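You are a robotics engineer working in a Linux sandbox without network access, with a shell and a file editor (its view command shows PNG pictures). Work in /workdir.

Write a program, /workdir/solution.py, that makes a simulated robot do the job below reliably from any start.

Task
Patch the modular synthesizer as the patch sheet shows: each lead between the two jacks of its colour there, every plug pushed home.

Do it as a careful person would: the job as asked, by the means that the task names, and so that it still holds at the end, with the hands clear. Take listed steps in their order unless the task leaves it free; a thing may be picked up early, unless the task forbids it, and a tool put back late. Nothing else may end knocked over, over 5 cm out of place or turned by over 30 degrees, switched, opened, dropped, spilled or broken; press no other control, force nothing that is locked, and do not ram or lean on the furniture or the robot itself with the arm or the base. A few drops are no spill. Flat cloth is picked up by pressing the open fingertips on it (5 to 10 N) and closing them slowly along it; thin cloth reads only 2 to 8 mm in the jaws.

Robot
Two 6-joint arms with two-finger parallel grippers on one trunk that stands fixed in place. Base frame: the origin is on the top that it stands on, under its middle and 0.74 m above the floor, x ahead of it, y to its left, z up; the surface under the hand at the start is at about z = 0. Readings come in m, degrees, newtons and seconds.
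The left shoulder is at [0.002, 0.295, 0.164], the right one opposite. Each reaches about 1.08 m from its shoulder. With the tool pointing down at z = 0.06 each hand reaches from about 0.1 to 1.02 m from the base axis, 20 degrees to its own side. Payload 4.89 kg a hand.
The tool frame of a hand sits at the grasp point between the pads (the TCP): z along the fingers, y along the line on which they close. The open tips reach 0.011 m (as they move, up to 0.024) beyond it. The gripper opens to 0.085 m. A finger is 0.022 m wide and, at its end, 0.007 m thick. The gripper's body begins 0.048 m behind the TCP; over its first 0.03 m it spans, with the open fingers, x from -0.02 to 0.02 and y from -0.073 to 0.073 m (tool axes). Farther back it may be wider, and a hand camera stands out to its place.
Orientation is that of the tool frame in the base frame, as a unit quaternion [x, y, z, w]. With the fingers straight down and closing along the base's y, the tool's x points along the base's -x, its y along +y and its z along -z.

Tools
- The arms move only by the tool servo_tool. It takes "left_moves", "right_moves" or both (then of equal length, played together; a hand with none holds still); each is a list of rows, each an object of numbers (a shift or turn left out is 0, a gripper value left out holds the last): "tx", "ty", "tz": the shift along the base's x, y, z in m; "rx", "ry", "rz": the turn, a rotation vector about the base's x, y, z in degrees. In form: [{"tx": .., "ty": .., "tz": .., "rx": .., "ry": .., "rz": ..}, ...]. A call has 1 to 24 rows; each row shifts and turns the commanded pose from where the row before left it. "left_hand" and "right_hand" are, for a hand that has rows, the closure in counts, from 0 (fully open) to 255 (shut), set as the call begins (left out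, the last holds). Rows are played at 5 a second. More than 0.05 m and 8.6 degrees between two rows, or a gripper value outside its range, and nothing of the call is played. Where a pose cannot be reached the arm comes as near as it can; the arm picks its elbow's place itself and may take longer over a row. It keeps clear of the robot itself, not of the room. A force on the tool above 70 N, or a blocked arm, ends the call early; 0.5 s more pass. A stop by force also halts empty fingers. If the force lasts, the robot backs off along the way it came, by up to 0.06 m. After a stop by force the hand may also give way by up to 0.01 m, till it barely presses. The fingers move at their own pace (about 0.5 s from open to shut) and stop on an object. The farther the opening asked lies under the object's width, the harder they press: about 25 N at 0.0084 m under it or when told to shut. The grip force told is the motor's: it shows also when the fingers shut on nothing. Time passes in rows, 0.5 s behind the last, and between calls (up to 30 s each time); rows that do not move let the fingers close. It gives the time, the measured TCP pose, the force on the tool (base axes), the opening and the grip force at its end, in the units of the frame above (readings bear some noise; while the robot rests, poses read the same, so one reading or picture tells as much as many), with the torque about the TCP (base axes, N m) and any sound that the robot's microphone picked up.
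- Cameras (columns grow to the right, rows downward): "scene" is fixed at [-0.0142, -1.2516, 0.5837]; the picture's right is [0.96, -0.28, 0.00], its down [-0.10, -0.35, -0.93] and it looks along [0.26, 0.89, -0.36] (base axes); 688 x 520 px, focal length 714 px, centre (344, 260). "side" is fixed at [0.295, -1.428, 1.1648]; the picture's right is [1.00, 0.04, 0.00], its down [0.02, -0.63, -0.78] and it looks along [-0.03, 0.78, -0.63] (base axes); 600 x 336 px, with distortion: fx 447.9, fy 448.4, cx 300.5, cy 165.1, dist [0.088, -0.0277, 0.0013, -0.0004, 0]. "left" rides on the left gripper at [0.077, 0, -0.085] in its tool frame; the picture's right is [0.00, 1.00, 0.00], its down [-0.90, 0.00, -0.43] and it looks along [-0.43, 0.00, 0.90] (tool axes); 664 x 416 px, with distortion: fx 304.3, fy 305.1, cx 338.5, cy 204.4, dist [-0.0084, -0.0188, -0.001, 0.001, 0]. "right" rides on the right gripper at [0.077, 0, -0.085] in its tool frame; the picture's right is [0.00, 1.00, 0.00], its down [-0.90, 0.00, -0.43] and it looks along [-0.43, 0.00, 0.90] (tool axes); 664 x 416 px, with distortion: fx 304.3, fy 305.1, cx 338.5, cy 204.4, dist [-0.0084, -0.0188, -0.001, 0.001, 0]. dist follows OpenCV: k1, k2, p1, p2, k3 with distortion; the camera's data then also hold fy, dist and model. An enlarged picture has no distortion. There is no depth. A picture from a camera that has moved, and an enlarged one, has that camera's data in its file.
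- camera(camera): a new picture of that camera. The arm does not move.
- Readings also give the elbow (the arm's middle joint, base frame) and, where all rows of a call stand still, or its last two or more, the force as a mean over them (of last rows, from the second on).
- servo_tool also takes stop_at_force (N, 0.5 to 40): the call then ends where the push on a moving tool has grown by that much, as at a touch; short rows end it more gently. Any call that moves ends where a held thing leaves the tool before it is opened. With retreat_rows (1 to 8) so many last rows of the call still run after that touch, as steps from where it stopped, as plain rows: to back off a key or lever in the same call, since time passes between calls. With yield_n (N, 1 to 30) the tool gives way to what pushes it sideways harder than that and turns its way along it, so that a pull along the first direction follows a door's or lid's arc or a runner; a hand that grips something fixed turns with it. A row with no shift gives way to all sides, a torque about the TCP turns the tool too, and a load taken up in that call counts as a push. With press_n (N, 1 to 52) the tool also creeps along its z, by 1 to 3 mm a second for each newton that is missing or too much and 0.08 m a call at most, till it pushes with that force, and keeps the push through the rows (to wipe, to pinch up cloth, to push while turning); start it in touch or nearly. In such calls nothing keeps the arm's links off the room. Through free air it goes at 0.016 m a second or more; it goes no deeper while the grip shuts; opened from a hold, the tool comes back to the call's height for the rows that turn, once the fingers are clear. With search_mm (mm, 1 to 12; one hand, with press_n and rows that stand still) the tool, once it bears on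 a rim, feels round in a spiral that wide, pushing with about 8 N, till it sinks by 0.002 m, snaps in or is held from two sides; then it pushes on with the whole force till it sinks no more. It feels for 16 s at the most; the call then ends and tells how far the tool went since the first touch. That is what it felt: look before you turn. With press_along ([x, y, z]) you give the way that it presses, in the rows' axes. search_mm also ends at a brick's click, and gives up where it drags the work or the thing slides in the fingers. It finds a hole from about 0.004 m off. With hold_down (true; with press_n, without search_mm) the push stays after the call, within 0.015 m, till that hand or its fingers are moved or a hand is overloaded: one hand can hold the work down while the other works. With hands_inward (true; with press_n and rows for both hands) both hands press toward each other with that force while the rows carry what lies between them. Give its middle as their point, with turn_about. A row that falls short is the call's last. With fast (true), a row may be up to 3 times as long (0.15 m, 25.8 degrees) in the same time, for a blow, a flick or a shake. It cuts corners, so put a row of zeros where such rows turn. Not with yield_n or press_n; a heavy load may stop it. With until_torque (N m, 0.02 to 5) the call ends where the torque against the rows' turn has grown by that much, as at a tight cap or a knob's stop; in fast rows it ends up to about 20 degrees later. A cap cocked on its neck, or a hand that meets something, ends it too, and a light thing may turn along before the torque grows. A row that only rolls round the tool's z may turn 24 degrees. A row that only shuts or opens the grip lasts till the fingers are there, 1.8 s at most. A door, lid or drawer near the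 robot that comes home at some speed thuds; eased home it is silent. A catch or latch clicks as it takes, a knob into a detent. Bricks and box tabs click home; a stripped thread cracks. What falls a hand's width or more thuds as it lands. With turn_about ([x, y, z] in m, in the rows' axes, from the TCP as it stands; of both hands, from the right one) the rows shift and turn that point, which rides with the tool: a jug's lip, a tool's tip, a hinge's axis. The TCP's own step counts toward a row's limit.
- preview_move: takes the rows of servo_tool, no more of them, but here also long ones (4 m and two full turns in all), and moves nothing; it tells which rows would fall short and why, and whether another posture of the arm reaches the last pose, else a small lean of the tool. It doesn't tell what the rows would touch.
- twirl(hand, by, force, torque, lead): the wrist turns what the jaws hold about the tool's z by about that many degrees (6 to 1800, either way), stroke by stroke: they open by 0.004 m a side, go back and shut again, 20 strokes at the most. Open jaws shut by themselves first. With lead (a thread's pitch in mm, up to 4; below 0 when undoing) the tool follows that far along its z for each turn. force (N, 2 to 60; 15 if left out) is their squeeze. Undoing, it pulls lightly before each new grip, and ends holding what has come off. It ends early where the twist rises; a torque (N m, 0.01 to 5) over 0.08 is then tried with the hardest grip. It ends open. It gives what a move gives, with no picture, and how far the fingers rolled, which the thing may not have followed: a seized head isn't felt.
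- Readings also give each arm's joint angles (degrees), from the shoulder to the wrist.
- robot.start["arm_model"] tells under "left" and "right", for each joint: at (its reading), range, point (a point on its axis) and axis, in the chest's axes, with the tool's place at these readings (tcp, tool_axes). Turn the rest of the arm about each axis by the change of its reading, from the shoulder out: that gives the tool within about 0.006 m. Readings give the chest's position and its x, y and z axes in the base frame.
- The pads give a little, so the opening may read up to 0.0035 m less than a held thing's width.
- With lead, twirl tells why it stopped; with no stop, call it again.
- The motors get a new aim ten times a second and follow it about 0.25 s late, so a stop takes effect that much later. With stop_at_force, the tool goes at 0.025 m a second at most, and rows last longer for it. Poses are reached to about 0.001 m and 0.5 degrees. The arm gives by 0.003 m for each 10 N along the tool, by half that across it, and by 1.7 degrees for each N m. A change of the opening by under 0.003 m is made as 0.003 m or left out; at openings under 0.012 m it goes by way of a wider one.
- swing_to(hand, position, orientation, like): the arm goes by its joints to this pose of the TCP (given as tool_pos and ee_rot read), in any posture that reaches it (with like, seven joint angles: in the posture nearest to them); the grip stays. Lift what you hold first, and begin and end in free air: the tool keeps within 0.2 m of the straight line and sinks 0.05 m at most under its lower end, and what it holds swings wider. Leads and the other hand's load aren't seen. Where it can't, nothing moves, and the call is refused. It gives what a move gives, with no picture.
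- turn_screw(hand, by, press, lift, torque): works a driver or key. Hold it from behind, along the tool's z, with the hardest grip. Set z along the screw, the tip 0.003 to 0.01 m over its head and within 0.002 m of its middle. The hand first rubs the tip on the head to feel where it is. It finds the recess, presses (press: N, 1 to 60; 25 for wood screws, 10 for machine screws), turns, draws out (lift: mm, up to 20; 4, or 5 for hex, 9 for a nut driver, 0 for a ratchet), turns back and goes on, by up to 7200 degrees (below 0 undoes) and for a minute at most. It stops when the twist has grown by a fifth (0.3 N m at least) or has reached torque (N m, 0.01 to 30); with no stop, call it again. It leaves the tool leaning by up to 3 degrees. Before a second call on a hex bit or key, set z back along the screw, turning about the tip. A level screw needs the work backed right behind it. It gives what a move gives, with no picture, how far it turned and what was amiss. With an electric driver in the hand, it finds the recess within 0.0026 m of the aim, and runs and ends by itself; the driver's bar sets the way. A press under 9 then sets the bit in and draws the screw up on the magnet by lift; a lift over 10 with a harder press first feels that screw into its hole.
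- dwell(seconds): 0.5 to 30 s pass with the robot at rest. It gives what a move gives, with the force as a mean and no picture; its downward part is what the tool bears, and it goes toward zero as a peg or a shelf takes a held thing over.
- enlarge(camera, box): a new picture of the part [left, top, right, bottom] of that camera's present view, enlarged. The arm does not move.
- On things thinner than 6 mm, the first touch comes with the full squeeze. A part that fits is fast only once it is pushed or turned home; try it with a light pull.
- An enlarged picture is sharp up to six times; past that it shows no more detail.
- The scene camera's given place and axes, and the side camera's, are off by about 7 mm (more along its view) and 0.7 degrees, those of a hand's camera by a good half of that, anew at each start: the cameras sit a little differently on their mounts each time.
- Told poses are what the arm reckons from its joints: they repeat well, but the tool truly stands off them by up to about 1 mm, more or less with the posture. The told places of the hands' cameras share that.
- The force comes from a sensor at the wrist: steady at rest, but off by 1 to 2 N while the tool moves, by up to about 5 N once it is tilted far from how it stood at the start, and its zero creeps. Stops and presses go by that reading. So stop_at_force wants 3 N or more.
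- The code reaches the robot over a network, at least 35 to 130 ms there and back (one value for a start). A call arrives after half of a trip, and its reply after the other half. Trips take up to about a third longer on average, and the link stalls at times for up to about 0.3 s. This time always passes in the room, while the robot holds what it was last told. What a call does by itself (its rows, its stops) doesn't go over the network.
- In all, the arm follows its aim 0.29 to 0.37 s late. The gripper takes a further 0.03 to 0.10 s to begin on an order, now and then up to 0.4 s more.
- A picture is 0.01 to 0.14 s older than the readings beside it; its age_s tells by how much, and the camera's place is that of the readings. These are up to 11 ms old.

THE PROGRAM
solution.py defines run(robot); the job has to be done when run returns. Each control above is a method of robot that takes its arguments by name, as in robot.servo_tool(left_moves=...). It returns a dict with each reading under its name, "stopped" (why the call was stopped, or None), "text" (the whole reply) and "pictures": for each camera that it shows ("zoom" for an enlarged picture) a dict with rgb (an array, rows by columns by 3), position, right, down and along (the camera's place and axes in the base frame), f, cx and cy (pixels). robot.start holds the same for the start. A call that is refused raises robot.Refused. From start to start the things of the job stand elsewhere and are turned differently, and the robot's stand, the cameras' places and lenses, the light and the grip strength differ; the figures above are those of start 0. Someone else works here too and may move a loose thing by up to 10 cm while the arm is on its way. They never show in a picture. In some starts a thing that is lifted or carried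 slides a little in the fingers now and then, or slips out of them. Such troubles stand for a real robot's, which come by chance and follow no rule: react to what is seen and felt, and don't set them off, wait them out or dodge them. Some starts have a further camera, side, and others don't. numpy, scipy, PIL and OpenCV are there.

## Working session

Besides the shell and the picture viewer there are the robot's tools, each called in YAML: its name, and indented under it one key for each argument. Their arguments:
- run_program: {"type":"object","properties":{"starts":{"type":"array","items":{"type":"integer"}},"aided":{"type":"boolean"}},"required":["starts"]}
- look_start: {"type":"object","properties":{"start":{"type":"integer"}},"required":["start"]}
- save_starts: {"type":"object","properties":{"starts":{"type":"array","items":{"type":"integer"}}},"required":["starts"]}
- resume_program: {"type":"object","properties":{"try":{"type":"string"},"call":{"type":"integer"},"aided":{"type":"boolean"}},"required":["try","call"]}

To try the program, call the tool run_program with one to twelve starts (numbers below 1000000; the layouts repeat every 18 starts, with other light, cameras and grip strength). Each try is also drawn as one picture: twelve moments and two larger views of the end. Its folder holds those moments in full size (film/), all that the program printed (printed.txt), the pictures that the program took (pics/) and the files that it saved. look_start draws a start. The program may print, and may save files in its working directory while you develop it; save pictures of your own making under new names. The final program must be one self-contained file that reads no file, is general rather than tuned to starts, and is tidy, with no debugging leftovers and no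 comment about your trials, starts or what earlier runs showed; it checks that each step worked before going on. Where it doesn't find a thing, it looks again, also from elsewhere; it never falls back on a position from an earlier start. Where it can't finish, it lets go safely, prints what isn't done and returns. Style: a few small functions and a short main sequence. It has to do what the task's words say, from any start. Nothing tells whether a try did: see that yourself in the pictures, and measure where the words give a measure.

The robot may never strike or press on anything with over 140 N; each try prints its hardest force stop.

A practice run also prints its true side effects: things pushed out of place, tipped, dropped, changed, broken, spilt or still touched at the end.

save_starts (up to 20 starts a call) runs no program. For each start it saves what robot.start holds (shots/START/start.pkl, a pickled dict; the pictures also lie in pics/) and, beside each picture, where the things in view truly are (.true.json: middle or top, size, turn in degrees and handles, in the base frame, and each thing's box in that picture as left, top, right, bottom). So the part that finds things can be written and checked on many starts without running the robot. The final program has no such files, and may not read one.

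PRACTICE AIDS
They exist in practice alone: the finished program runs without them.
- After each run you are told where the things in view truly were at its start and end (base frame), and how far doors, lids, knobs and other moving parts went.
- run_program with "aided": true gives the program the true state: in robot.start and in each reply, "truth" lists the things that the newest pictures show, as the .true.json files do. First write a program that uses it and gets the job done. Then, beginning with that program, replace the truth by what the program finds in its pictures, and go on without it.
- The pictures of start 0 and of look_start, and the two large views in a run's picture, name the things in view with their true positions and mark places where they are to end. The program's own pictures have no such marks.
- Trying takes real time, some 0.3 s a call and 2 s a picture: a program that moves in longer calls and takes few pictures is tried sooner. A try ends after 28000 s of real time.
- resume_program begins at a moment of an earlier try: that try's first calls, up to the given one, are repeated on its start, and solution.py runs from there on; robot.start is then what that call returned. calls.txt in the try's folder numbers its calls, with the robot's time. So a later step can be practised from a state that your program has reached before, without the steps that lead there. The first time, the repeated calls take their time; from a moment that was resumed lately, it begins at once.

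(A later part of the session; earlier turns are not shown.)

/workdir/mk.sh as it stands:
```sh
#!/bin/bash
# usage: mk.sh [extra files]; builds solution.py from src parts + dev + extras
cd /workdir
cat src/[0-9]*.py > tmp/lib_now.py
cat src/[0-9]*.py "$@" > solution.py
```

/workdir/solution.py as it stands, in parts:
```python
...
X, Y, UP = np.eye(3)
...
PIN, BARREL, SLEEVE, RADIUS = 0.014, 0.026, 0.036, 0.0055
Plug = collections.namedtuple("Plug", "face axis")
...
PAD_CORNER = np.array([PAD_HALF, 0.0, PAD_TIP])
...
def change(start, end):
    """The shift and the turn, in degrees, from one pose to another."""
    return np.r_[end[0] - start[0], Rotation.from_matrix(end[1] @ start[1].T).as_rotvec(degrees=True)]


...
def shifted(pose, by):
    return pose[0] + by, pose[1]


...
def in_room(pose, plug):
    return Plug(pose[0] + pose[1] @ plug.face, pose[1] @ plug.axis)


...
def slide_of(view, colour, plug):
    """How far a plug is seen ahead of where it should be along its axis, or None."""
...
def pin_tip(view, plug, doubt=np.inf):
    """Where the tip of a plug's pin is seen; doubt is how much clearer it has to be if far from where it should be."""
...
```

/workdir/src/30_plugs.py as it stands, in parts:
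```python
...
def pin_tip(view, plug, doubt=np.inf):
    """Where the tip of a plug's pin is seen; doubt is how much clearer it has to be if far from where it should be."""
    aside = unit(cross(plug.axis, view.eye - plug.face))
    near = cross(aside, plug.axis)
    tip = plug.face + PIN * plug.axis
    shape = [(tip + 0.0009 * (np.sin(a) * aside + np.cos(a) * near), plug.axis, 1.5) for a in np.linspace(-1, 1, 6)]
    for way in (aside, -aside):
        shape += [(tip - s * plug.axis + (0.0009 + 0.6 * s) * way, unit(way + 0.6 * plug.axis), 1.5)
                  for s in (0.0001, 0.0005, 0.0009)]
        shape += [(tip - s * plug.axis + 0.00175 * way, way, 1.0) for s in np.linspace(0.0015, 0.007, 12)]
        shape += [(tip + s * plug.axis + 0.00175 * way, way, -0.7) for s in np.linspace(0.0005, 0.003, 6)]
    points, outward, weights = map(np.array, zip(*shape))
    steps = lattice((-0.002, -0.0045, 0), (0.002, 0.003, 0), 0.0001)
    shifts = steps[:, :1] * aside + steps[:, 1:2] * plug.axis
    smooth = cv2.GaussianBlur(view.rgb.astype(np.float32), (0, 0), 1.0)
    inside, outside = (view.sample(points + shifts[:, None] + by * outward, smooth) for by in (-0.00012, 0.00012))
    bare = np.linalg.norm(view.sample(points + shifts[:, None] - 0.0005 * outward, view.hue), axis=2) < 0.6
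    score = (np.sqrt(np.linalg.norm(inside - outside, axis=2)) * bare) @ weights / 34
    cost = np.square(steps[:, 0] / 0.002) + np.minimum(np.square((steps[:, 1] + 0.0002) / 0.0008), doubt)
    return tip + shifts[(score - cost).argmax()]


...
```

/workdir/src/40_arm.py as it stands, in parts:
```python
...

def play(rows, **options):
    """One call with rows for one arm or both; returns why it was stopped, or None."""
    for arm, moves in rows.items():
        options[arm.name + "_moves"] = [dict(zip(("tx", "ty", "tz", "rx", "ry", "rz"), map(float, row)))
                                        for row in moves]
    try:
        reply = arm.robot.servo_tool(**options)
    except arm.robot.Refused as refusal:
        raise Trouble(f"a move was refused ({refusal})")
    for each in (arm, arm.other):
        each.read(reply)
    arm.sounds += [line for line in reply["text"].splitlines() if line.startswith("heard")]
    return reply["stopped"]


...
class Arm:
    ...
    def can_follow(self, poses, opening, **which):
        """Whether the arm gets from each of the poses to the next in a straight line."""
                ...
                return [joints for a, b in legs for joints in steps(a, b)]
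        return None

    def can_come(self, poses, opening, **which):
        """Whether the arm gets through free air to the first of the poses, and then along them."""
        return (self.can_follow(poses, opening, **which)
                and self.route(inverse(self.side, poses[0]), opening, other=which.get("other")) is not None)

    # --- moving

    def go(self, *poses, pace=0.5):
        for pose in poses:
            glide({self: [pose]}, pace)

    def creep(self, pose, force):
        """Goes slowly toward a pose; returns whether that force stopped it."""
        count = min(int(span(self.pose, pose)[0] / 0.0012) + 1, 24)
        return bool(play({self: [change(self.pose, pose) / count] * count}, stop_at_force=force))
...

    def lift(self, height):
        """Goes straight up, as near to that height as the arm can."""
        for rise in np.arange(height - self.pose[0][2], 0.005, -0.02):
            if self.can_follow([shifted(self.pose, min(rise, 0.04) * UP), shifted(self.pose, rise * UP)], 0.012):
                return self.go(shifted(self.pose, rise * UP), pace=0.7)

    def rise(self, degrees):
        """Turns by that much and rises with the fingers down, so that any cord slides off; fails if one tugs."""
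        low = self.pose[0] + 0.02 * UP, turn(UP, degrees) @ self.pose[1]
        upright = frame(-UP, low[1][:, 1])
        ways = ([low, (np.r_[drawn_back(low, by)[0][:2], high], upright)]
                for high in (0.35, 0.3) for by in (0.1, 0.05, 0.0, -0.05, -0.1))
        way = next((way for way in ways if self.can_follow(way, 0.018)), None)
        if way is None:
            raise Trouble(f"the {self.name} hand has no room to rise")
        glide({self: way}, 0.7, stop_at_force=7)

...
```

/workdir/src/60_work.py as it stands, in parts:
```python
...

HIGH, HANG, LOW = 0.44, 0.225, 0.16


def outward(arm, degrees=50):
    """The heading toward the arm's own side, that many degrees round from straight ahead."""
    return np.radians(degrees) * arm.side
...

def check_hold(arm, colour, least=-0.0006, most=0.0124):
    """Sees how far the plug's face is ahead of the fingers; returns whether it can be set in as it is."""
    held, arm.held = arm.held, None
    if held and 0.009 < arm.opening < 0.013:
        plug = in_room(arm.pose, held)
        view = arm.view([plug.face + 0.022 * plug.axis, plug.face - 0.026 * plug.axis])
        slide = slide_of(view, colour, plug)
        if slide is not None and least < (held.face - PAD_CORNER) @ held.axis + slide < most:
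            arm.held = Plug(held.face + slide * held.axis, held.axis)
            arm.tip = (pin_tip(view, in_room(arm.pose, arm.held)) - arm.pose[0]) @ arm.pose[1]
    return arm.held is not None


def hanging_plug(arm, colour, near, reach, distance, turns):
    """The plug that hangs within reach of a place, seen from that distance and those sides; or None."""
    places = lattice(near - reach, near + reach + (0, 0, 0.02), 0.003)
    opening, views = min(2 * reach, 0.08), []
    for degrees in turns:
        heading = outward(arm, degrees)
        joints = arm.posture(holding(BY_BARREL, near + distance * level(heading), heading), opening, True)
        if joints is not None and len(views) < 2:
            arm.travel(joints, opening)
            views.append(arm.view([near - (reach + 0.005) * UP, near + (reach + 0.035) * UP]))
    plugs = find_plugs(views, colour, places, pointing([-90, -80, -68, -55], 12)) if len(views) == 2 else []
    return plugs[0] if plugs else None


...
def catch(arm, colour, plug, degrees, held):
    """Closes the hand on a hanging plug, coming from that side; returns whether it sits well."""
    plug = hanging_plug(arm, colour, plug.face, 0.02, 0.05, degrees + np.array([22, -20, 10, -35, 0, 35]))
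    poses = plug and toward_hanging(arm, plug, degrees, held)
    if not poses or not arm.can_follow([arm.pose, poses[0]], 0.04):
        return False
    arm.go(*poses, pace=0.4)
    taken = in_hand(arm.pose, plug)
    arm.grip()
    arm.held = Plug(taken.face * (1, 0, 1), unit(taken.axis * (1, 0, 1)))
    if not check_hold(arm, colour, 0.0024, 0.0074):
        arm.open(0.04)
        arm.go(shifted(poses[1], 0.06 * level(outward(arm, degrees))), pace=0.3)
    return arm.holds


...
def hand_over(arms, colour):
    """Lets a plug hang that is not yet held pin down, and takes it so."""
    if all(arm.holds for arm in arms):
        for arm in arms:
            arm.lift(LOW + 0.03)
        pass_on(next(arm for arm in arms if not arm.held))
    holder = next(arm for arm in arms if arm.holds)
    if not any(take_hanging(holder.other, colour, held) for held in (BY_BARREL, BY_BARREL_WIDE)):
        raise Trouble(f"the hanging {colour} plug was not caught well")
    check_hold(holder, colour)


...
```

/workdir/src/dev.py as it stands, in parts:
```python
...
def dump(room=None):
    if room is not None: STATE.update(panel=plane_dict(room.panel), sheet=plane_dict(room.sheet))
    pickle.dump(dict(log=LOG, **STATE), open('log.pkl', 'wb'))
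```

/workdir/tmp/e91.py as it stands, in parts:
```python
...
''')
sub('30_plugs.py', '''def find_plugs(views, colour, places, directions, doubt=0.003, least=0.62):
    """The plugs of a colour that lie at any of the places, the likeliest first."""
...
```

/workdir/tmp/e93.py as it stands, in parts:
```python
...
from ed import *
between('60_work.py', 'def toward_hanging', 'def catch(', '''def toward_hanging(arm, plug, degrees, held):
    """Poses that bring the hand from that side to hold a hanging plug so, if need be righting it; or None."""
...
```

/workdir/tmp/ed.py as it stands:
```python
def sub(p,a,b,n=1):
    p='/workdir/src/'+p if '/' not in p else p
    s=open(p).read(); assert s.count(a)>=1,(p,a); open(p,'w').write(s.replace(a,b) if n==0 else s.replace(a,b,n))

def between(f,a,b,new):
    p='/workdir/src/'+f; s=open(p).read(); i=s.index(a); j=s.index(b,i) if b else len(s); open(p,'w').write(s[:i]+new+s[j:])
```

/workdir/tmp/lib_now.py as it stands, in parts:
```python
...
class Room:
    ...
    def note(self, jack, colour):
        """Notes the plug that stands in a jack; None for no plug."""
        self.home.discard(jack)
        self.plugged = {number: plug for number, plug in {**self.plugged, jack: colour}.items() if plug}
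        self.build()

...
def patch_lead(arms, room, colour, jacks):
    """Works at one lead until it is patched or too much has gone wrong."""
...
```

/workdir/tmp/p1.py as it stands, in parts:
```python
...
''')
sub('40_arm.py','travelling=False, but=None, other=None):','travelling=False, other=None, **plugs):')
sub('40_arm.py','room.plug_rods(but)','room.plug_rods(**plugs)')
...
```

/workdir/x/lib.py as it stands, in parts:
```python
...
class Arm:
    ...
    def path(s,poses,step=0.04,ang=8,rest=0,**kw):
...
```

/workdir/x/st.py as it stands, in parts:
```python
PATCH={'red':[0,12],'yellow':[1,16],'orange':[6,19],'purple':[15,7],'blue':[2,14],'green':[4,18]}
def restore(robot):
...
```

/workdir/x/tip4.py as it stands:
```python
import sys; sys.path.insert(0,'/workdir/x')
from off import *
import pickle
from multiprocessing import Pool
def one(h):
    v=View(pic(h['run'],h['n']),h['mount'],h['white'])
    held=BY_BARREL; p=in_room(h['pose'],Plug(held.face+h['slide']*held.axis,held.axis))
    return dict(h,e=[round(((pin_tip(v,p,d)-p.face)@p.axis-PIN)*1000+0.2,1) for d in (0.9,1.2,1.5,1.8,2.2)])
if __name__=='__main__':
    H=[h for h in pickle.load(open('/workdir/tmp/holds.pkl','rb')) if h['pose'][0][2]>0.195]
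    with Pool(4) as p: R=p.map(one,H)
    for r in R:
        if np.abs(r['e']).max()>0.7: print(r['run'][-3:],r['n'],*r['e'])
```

View /workdir/tmp/a.png

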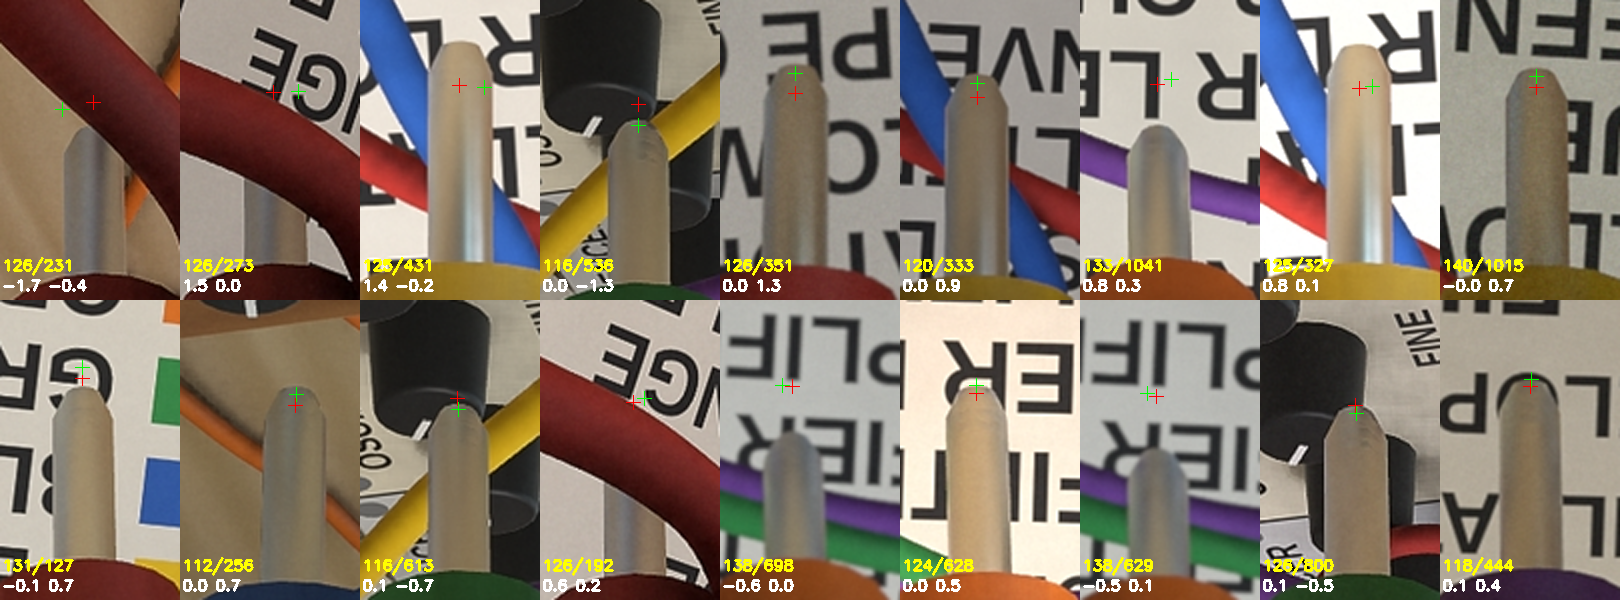

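```bash
cd /workdir && python - <<'E'
import sys; sys.path.insert(0,'tmp')
from ed import *
sub('30_plugs.py','np.linspace(0.0015, 0.007, 12)]','np.linspace(0.0015, 0.006, 10)]')
sub('30_plugs.py','way, -0.7) for s in np.linspace(0.0005, 0.003, 6)]','way, -0.7) for s in np.linspace(0.0005, 0.003, 8)]')
E
./mk.sh; sed -i 's/(0.9,1.2,1.5,1.8,2.2)/(0.6,0.9,1.2,1.5,1.8,2.2,2.6)/' x/tip4.py; python x/tip4.py; python x/tip3.py
```

```text
114 301 -2.0 -2.0 -0.3 -0.3 -0.3 -0.3 -0.3
116 511 -1.6 -1.6 -1.6 -1.6 -1.6 -1.6 -0.1
118 419 -4.3 0.1 0.1 0.1 0.1 0.1 0.1
118 515 -4.3 -4.3 -4.3 0.1 0.1 0.1 0.1
119 301 -0.8 -0.7 -0.7 -0.7 -0.7 -0.7 -0.7
120 328 1.0 1.0 1.0 0.9 0.9 0.9 0.9
120 519 -0.9 -0.9 -0.8 -0.8 -0.8 -0.8 -0.8
120 679 -4.3 -4.3 -4.3 -4.3 -4.3 -4.3 -4.3
120 696 -1.2 -0.0 -0.0 -0.0 -0.0 -0.0 -0.0
124 310 -4.2 -4.2 -0.1 -0.1 -0.1 -0.1 -0.1
125 302 -4.2 -4.2 -4.2 -4.2 -0.1 -0.1 -0.1
125 321 2.3 2.3 2.3 2.3 2.3 2.3 2.3
126 122 -2.1 -2.1 -2.1 -2.1 -2.1 -2.1 -2.1
126 775 -1.1 -1.1 -1.1 -1.1 -1.0 -1.0 -1.0
130 319 -1.6 -0.0 -0.0 -0.0 -0.0 -0.0 -0.0
130 508 -2.5 -0.3 -0.3 -0.3 -0.3 -0.3 -0.3
131 120 -1.0 -1.0 -1.0 -0.9 -0.9 -0.9 -0.9
133 1035 -3.2 -3.2 -3.2 -3.2 -3.2 -3.2 -3.2
133 1392 -2.2 -0.4 -0.4 -0.4 -0.4 -0.4 -0.4
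138 623 -3.6 -3.6 -3.6 -3.6 -3.6 -3.6 -3.6
140 669 -0.8 -0.8 -0.7 -0.7 -0.7 -0.7 -0.7
140 691 -0.8 -0.6 -0.6 -0.6 -0.6 -0.6 -0.6
140 763 -0.9 -0.4 -0.4 -0.4 -0.4 -0.4 -0.4
140 932 2.9 2.9 -0.4 -0.4 -0.4 -0.4 -0.4
140 933 1.2 -0.1 -0.1 -0.1 -0.1 -0.1 -0.1
140 969 0.8 0.7 0.7 0.7 0.7 0.7 0.7
298 [[-0.112  -0.05   -0.      0.      0.05    0.0575  0.7515]
 [-0.403  -0.1    -0.05    0.      0.05    0.2575  0.75  ]]
```

View /workdir/tmp/a.png

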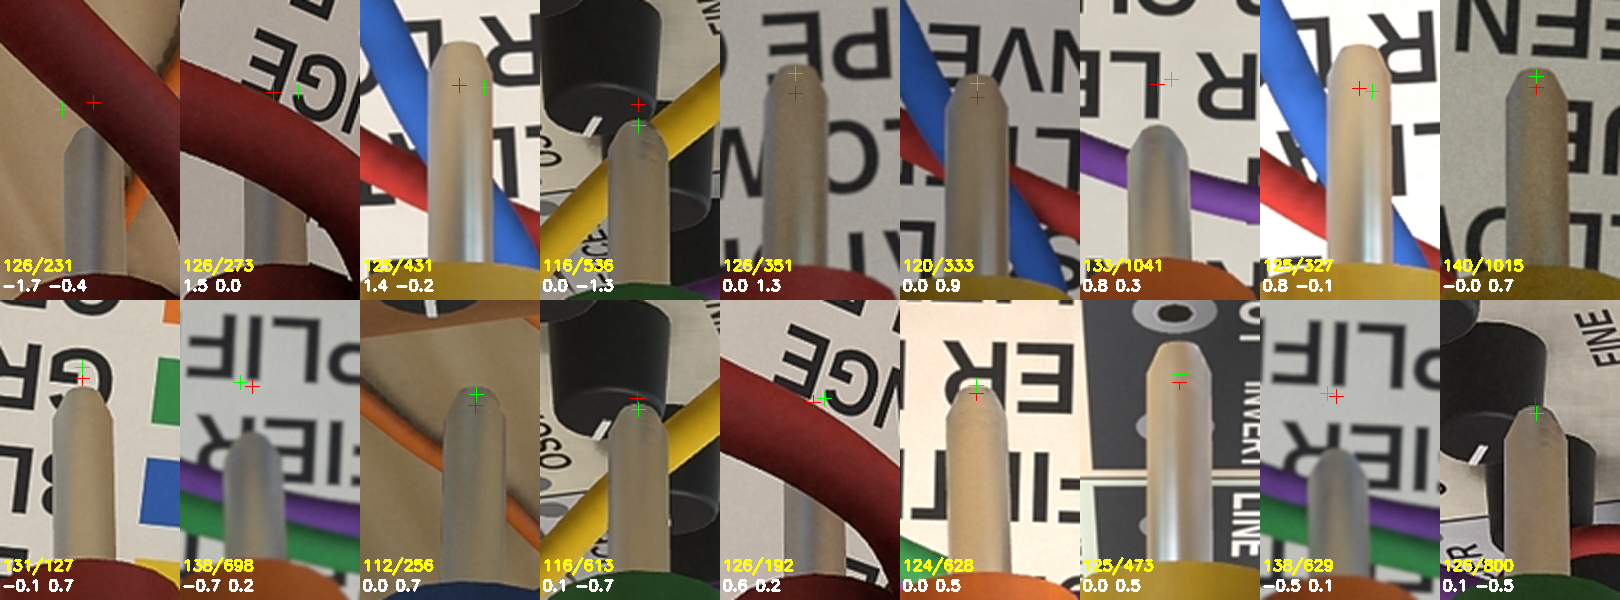

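```bash
cd /workdir && grep -n "def check_hold" src/*.py && python - <<'E'
import sys; sys.path.insert(0,'tmp')
from ed import *
between('60_work.py','def check_hold(','def hanging_plug(','''def check_hold(arm, colour, doubt=np.inf, least=-0.0006, most=0.0124):
    """Sees how the plug sits; returns whether it is far enough ahead of the fingers and does not lean in them."""
    held, arm.held = arm.held, None
    if held and 0.009 < arm.opening < 0.013:
        plug = in_room(arm.pose, held)
        view = arm.view([plug.face + 0.022 * plug.axis, plug.face - 0.026 * plug.axis])
        slide = slide_of(view, colour, plug)
        if slide is not None and least < (held.face - PAD_CORNER) @ held.axis + slide < most:
            held = Plug(held.face + slide * held.axis, held.axis)
            arm.tip = (pin_tip(view, in_room(arm.pose, held), doubt) - arm.pose[0]) @ arm.pose[1]
            arm.held = held if -0.0016 < (arm.tip - held.face) @ held.axis - PIN < 0.0013 else None
    return arm.held is not None


''')
sub('60_work.py','check_hold(arm, colour, 0.0024, 0.0074)','check_hold(arm, colour, IN_FREE_AIR, 0.0024, 0.0074)')
sub('60_work.py','check_hold(holder, colour)','check_hold(holder, colour, IN_FREE_AIR)')
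sub('60_work.py','HIGH, HANG, LOW = 0.44, 0.225, 0.16\n','HIGH, HANG, LOW = 0.44, 0.225, 0.16\n\n# The doubt for a pin that is seen with no lettering behind it.\nIN_FREE_AIR = 1.8\n')
sub('40_arm.py','''def play(rows, **options):
    """One call with rows for one arm or both; returns why it was stopped, or None."""
    for arm, moves in rows.items():
        options[arm.name + "_moves"] = [dict(zip(("tx", "ty", "tz", "rx", "ry", "rz"), map(float, row)))
                                        for row in moves]
''','''def spelled_out(rows):
    return [dict(zip(("tx", "ty", "tz", "rx", "ry", "rz"), map(float, row))) for row in rows]


def play(rows, **options):
    """One call with rows for one arm or both; returns why it was stopped, or None."""
    for arm, moves in rows.items():
        options[arm.name + "_moves"] = spelled_out(moves)
''')
between('40_arm.py','    def lift(self, height):','    def rise(','''    def lift(self, height):
        """Goes up, if need be a little forward too, as near to that height as the arm can."""
        for rise, way in itertools.product(np.arange(height - self.pose[0][2], 0.005, -0.02), (UP, UP + 0.3 * X)):
            poses = [shifted(self.pose, by * way) for by in (min(rise, 0.04), rise)]
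            if self.can_follow(poses, 0.012) and self.is_let_through(poses[-1]):
                return self.go(poses[-1], pace=0.7)

''')
sub('40_arm.py','''    # --- moving
''','''    def is_let_through(self, pose):
        """Whether the robot's own guard lets the arm go straight to a pose."""
        rows = spelled_out([change(self.pose, pose) / 16] * 16)
        return "fall short" not in self.robot.preview_move(**{self.name + "_moves": rows})["text"]

    # --- moving
''')
E
./mk.sh; diff solution_034.py solution.py | grep -c '^[<>]'; awk 'length>120' solution.py; cat tmp/dry.py | head -70
```

```text
src/60_work.py:126:def check_hold(arm, colour, least=-0.0006, most=0.0124):
57
"""kinematic dry run of the whole logic"""
import sys,inspect,time,pickle,glob,json; sys.path.insert(0,'/workdir/tmp')
from off import *
PATCH={'red':[0,12],'yellow':[1,16],'orange':[6,19],'purple':[15,7],'blue':[2,14],'green':[4,18]}
T=[0]; NOTES=[]
def caller(k=2): return [f.function for f in inspect.stack(0)[k:k+4]]
def play(rows,**o):
    for arm,moves in rows.items():
        p=arm.pose
        for r in moves:
            p=(p[0]+r[:3],Rotation.from_rotvec(r[3:],degrees=True).as_matrix()@p[1])
        j=inverse(arm.side,p)
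        if j is None: raise Trouble('unreachable in '+str(caller()))
        op=arm.opening
        if arm.name+'_hand' in o:
            c=o[arm.name+'_hand']; op=(253-c)/2850 if c<255 else (0.0109 if 'grip' in caller() else 0.007 if 'push_home' in caller() else 0)
        put(arm,j,op); arm.pose=p
        T[0]+=len(moves)*0.2+0.5
M.play=play
def creep(self,pose,force):
    c=caller()
    if 'take_aim' in c: pose=shifted(pose,0.006*UP)
    if 'sink' in c: pose=shifted(pose,0.002*UP)
    play({self:[change(self.pose,pose)]}); return True
Arm.creep=creep
def bear(self,shift):
    if caller()[0]=='push_home': play({self:[np.r_[0,0,-0.0052,0,0,0]]}); self.sounds.append('heard: snap')
Arm.bear=bear
M.find_jack=lambda v,room,j:room.jack(j)
class V:
    def __init__(s,arm): s.eye=arm.pose[0]+arm.pose[1]@EYE
    def on_level(s,p,h): return np.r_[p[:2],h]
Arm.view=lambda self,around=None: V(self)
M.slide_of=lambda v,c,p:0.0
M.pin_tip=lambda v,p:p.face+PIN*p.axis
M.find_hole=lambda v,p,r:p if r>0.002 else None
M.clutter=lambda v,p:0
M.cord_at=lambda *a:False
import os
if os.environ.get("WIDE"):
    _c=M.catch; M.catch=lambda a,c,p,d,h:_c(a,c,p,d,BY_BARREL_WIDE)
M.still_there=lambda *a:True
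M.match_panel=lambda v,pl,*a:(1,pl[0])
ROOM=[None]; LYING={}
def find_plugs(views,colour,places,directions,*a):
    c=caller()
    if 'hanging_plug' in c:
        h=next(a for a in ROOM[0] if a.holds)
        return [Plug(station(h.room,0.222)+(0.0,0,0),unit([0.2,0,-1]))] if h.held else [Plug(station(h.room,0.18)+(-0.03,-0.01*h.side,0),-UP)]
    return [p for p in LYING[colour] if np.all(p.face[:2]>places.min(0)[:2]) and np.all(p.face[:2]<places.max(0)[:2])]
M.find_plugs=find_plugs
def setup(px,py):
    arms,room=fake(px,py); ROOM[0]=arms
    for a in arms: a.sounds=[]; a.strain=np.zeros(3)
    for i,c in enumerate(PATCH):
        s=1 if c in('red','orange') else -1
        LYING[c]=[Plug(np.array([0.24+0.04*i+d,py+s*0.23,0.0055]),unit([-0.3,-s,0])) for d in (0,0.04)]
    return arms,room
lv=Arm.leave
def leave(self):
    p=self.pose; g=self.park; first=[]
    self.park=lambda:(first.append(self.pose),g())
    try: lv(self)
    finally:
        del self.park
        if first and 'push_home' in caller(): NOTES.append(f"{length((p[0]-first[0][0])[:2]):.2f}^{first[-1][0][2]:.2f}")
Arm.leave=leave
ph=M.push_home
def push(arm,jack,place,h): NOTES.append(f"{jack}@{round(np.degrees(h)*arm.side)}"); ph(arm,jack,place,h)
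M.push_home=push
```

```bash
cd /workdir && sed -i 's/^M.pin_tip=lambda v,p:/Arm.is_let_through=lambda s,p:True\nM.pin_tip=lambda v,p,d:/' tmp/dry.py && (time python tmp/dry.py 0.268 0.318 0.368) 2>&1 | tail -30 | cut -c1-220
cat > x/e45.py <<'E'

def run(robot):
    arms, room = restore(robot); L, R = arms; robot = L.robot
    for j in PATCH['red']: room.note(j, 'red'); room.home.add(j)
    try:
        patch_lead(arms, room, 'yellow', PATCH['yellow'])
    finally:
        dump(room)
E
./mk.sh src/dev.py x/st.py x/e45.py; grep -c 140 x/st.py
```

```text
   home 12 views 4 T 947 cpu 11
   unreachable [(15, 'no hand has room at th')]
0.318 0.1 ['blue', 'yellow', 'red', 'purple', 'green', 'orange'] 3
   2@195 14@105 1@75 16@105 0@75 12@105 7@105 15@180 4@180 18@105 6@180 19@105 []
   home 12 views 4 T 930 cpu 13
   unreachable [(1, 'no hand has room at th'), (15, 'no hand has room at th')]
0.368 -0.1 ['red', 'blue', 'yellow', 'purple', 'green', 'orange'] 0
   0@180 12@105 2@180 14@105 1@180 16@105 7@90 15@180 4@180 18@105 6@180 19@105 []
   home 12 views 4 T 932 cpu 9
   unreachable [(15, 'no hand has room at th')]
0.368 -0.05 ['red', 'blue', 'yellow', 'purple', 'green', 'orange'] 0
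   0@180 12@105 2@180 14@105 1@180 16@105 7@105 15@180 4@180 18@105 6@180 19@105 []
   home 12 views 4 T 929 cpu 10
   unreachable [(15, 'no hand has room at th')]
0.368 0.0 ['red', 'blue', 'yellow', 'purple', 'green', 'orange'] 0
   0@180 12@105 2@180 14@105 1@180 16@105 7@105 15@180 4@180 18@105 6@180 19@105 []
   home 12 views 4 T 930 cpu 10
   unreachable [(15, 'no hand has room at th')]
0.368 0.05 ['red', 'blue', 'yellow', 'purple', 'green', 'orange'] 0
   0@195 12@105 2@180 14@105 1@180 16@105 7@105 15@180 4@180 18@105 6@180 19@105 []
   home 12 views 4 T 935 cpu 10
   unreachable [(15, 'no hand has room at th')]
0.368 0.1 ['red', 'yellow', 'blue', 'purple', 'green', 'orange'] 2
   0@210 12@105 1@195 16@105 2@195 14@105 7@105 15@180 4@180 18@105 6@180 19@105 []
   home 12 views 4 T 944 cpu 11
   unreachable [(1, 'no hand has room at th'), (15, 'no hand has room at th')]

real	4m11.290s
user	4m11.022s
sys	0m0.300s
1
```

resume_program:
  try: "035_start140"
  call: 152

```text
start 140: the program ran to its end; ended at 509 s after 92 calls; force stops 0; side effects: none; picture: runs/038_start140/film.png
truly, at the start (base frame, m): red patch lead middle [0.125, 0.23, 0.003]; red plug middle [0.126, 0.132, 0.006], turned 153.0 degrees; red plug middle [0.165, 0.141, 0.006], turned 159.0 degrees; yellow patch lead middle [0.012, -0.223, 0.003]; yellow plug middle [0.049, -0.134, 0.006], turned 109.0 degrees; yellow plug middle [0.082, -0.156, 0.006], turned -16.0 degrees; blue patch lead middle [0.4, -0.321, 0.003]; blue plug middle [0.364, -0.231, 0.006], turned 90.0 degrees; blue plug middle [0.404, -0.224, 0.006], turned 160.0 degrees; green patch lead middle [0.122, -0.143, 0.003]; green plug middle [0.081, -0.055, 0.006], turned 43.0 degrees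; green plug middle [0.12, -0.046, 0.006], turned 164.0 degrees; orange patch lead middle [0.205, 0.339, 0.003]; orange plug middle [0.176, 0.246, 0.006], turned 126.0 degrees; orange plug middle [0.215, 0.242, 0.006], turned 15.0 degrees; purple patch lead middle [0.272, -0.254, 0.003]
truly, at the end (base frame, m): red patch lead middle [0.283, 0.187, 0.122]; red plug middle [0.226, 0.187, 0.059], turned -139.0 degrees; red plug middle [0.263, 0.127, 0.059], turned 170.0 degrees; yellow patch lead middle [0.274, 0.09, 0.132]; yellow plug middle [0.263, 0.005, 0.059], turned -24.0 degrees; yellow plug middle [0.226, 0.157, 0.059], turned 43.0 degrees; blue patch lead middle [0.4, -0.321, 0.003]; blue plug middle [0.364, -0.231, 0.006], turned 90.0 degrees; blue plug middle [0.404, -0.224, 0.006], turned 160.0 degrees; green patch lead middle [0.122, -0.143, 0.003]; green plug middle [0.081, -0.055, 0.006], turned 43.0 degrees; orange patch lead middle [0.205, 0.339, 0.003]; orange plug middle [0.176, 0.246, 0.006], turned 126.0 degrees; orange plug middle [0.215, 0.242, 0.006], turned 15.0 degrees; purple patch lead middle [0.272, -0.254, 0.003]; purple plug middle [0.281, -0.158, 0.006], turned 126.0 degrees
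```

```bash
cd /workdir && ./mk.sh && cp solution.py solution_039.py && cp -r src src_bak9
```

```text
(no output)
```

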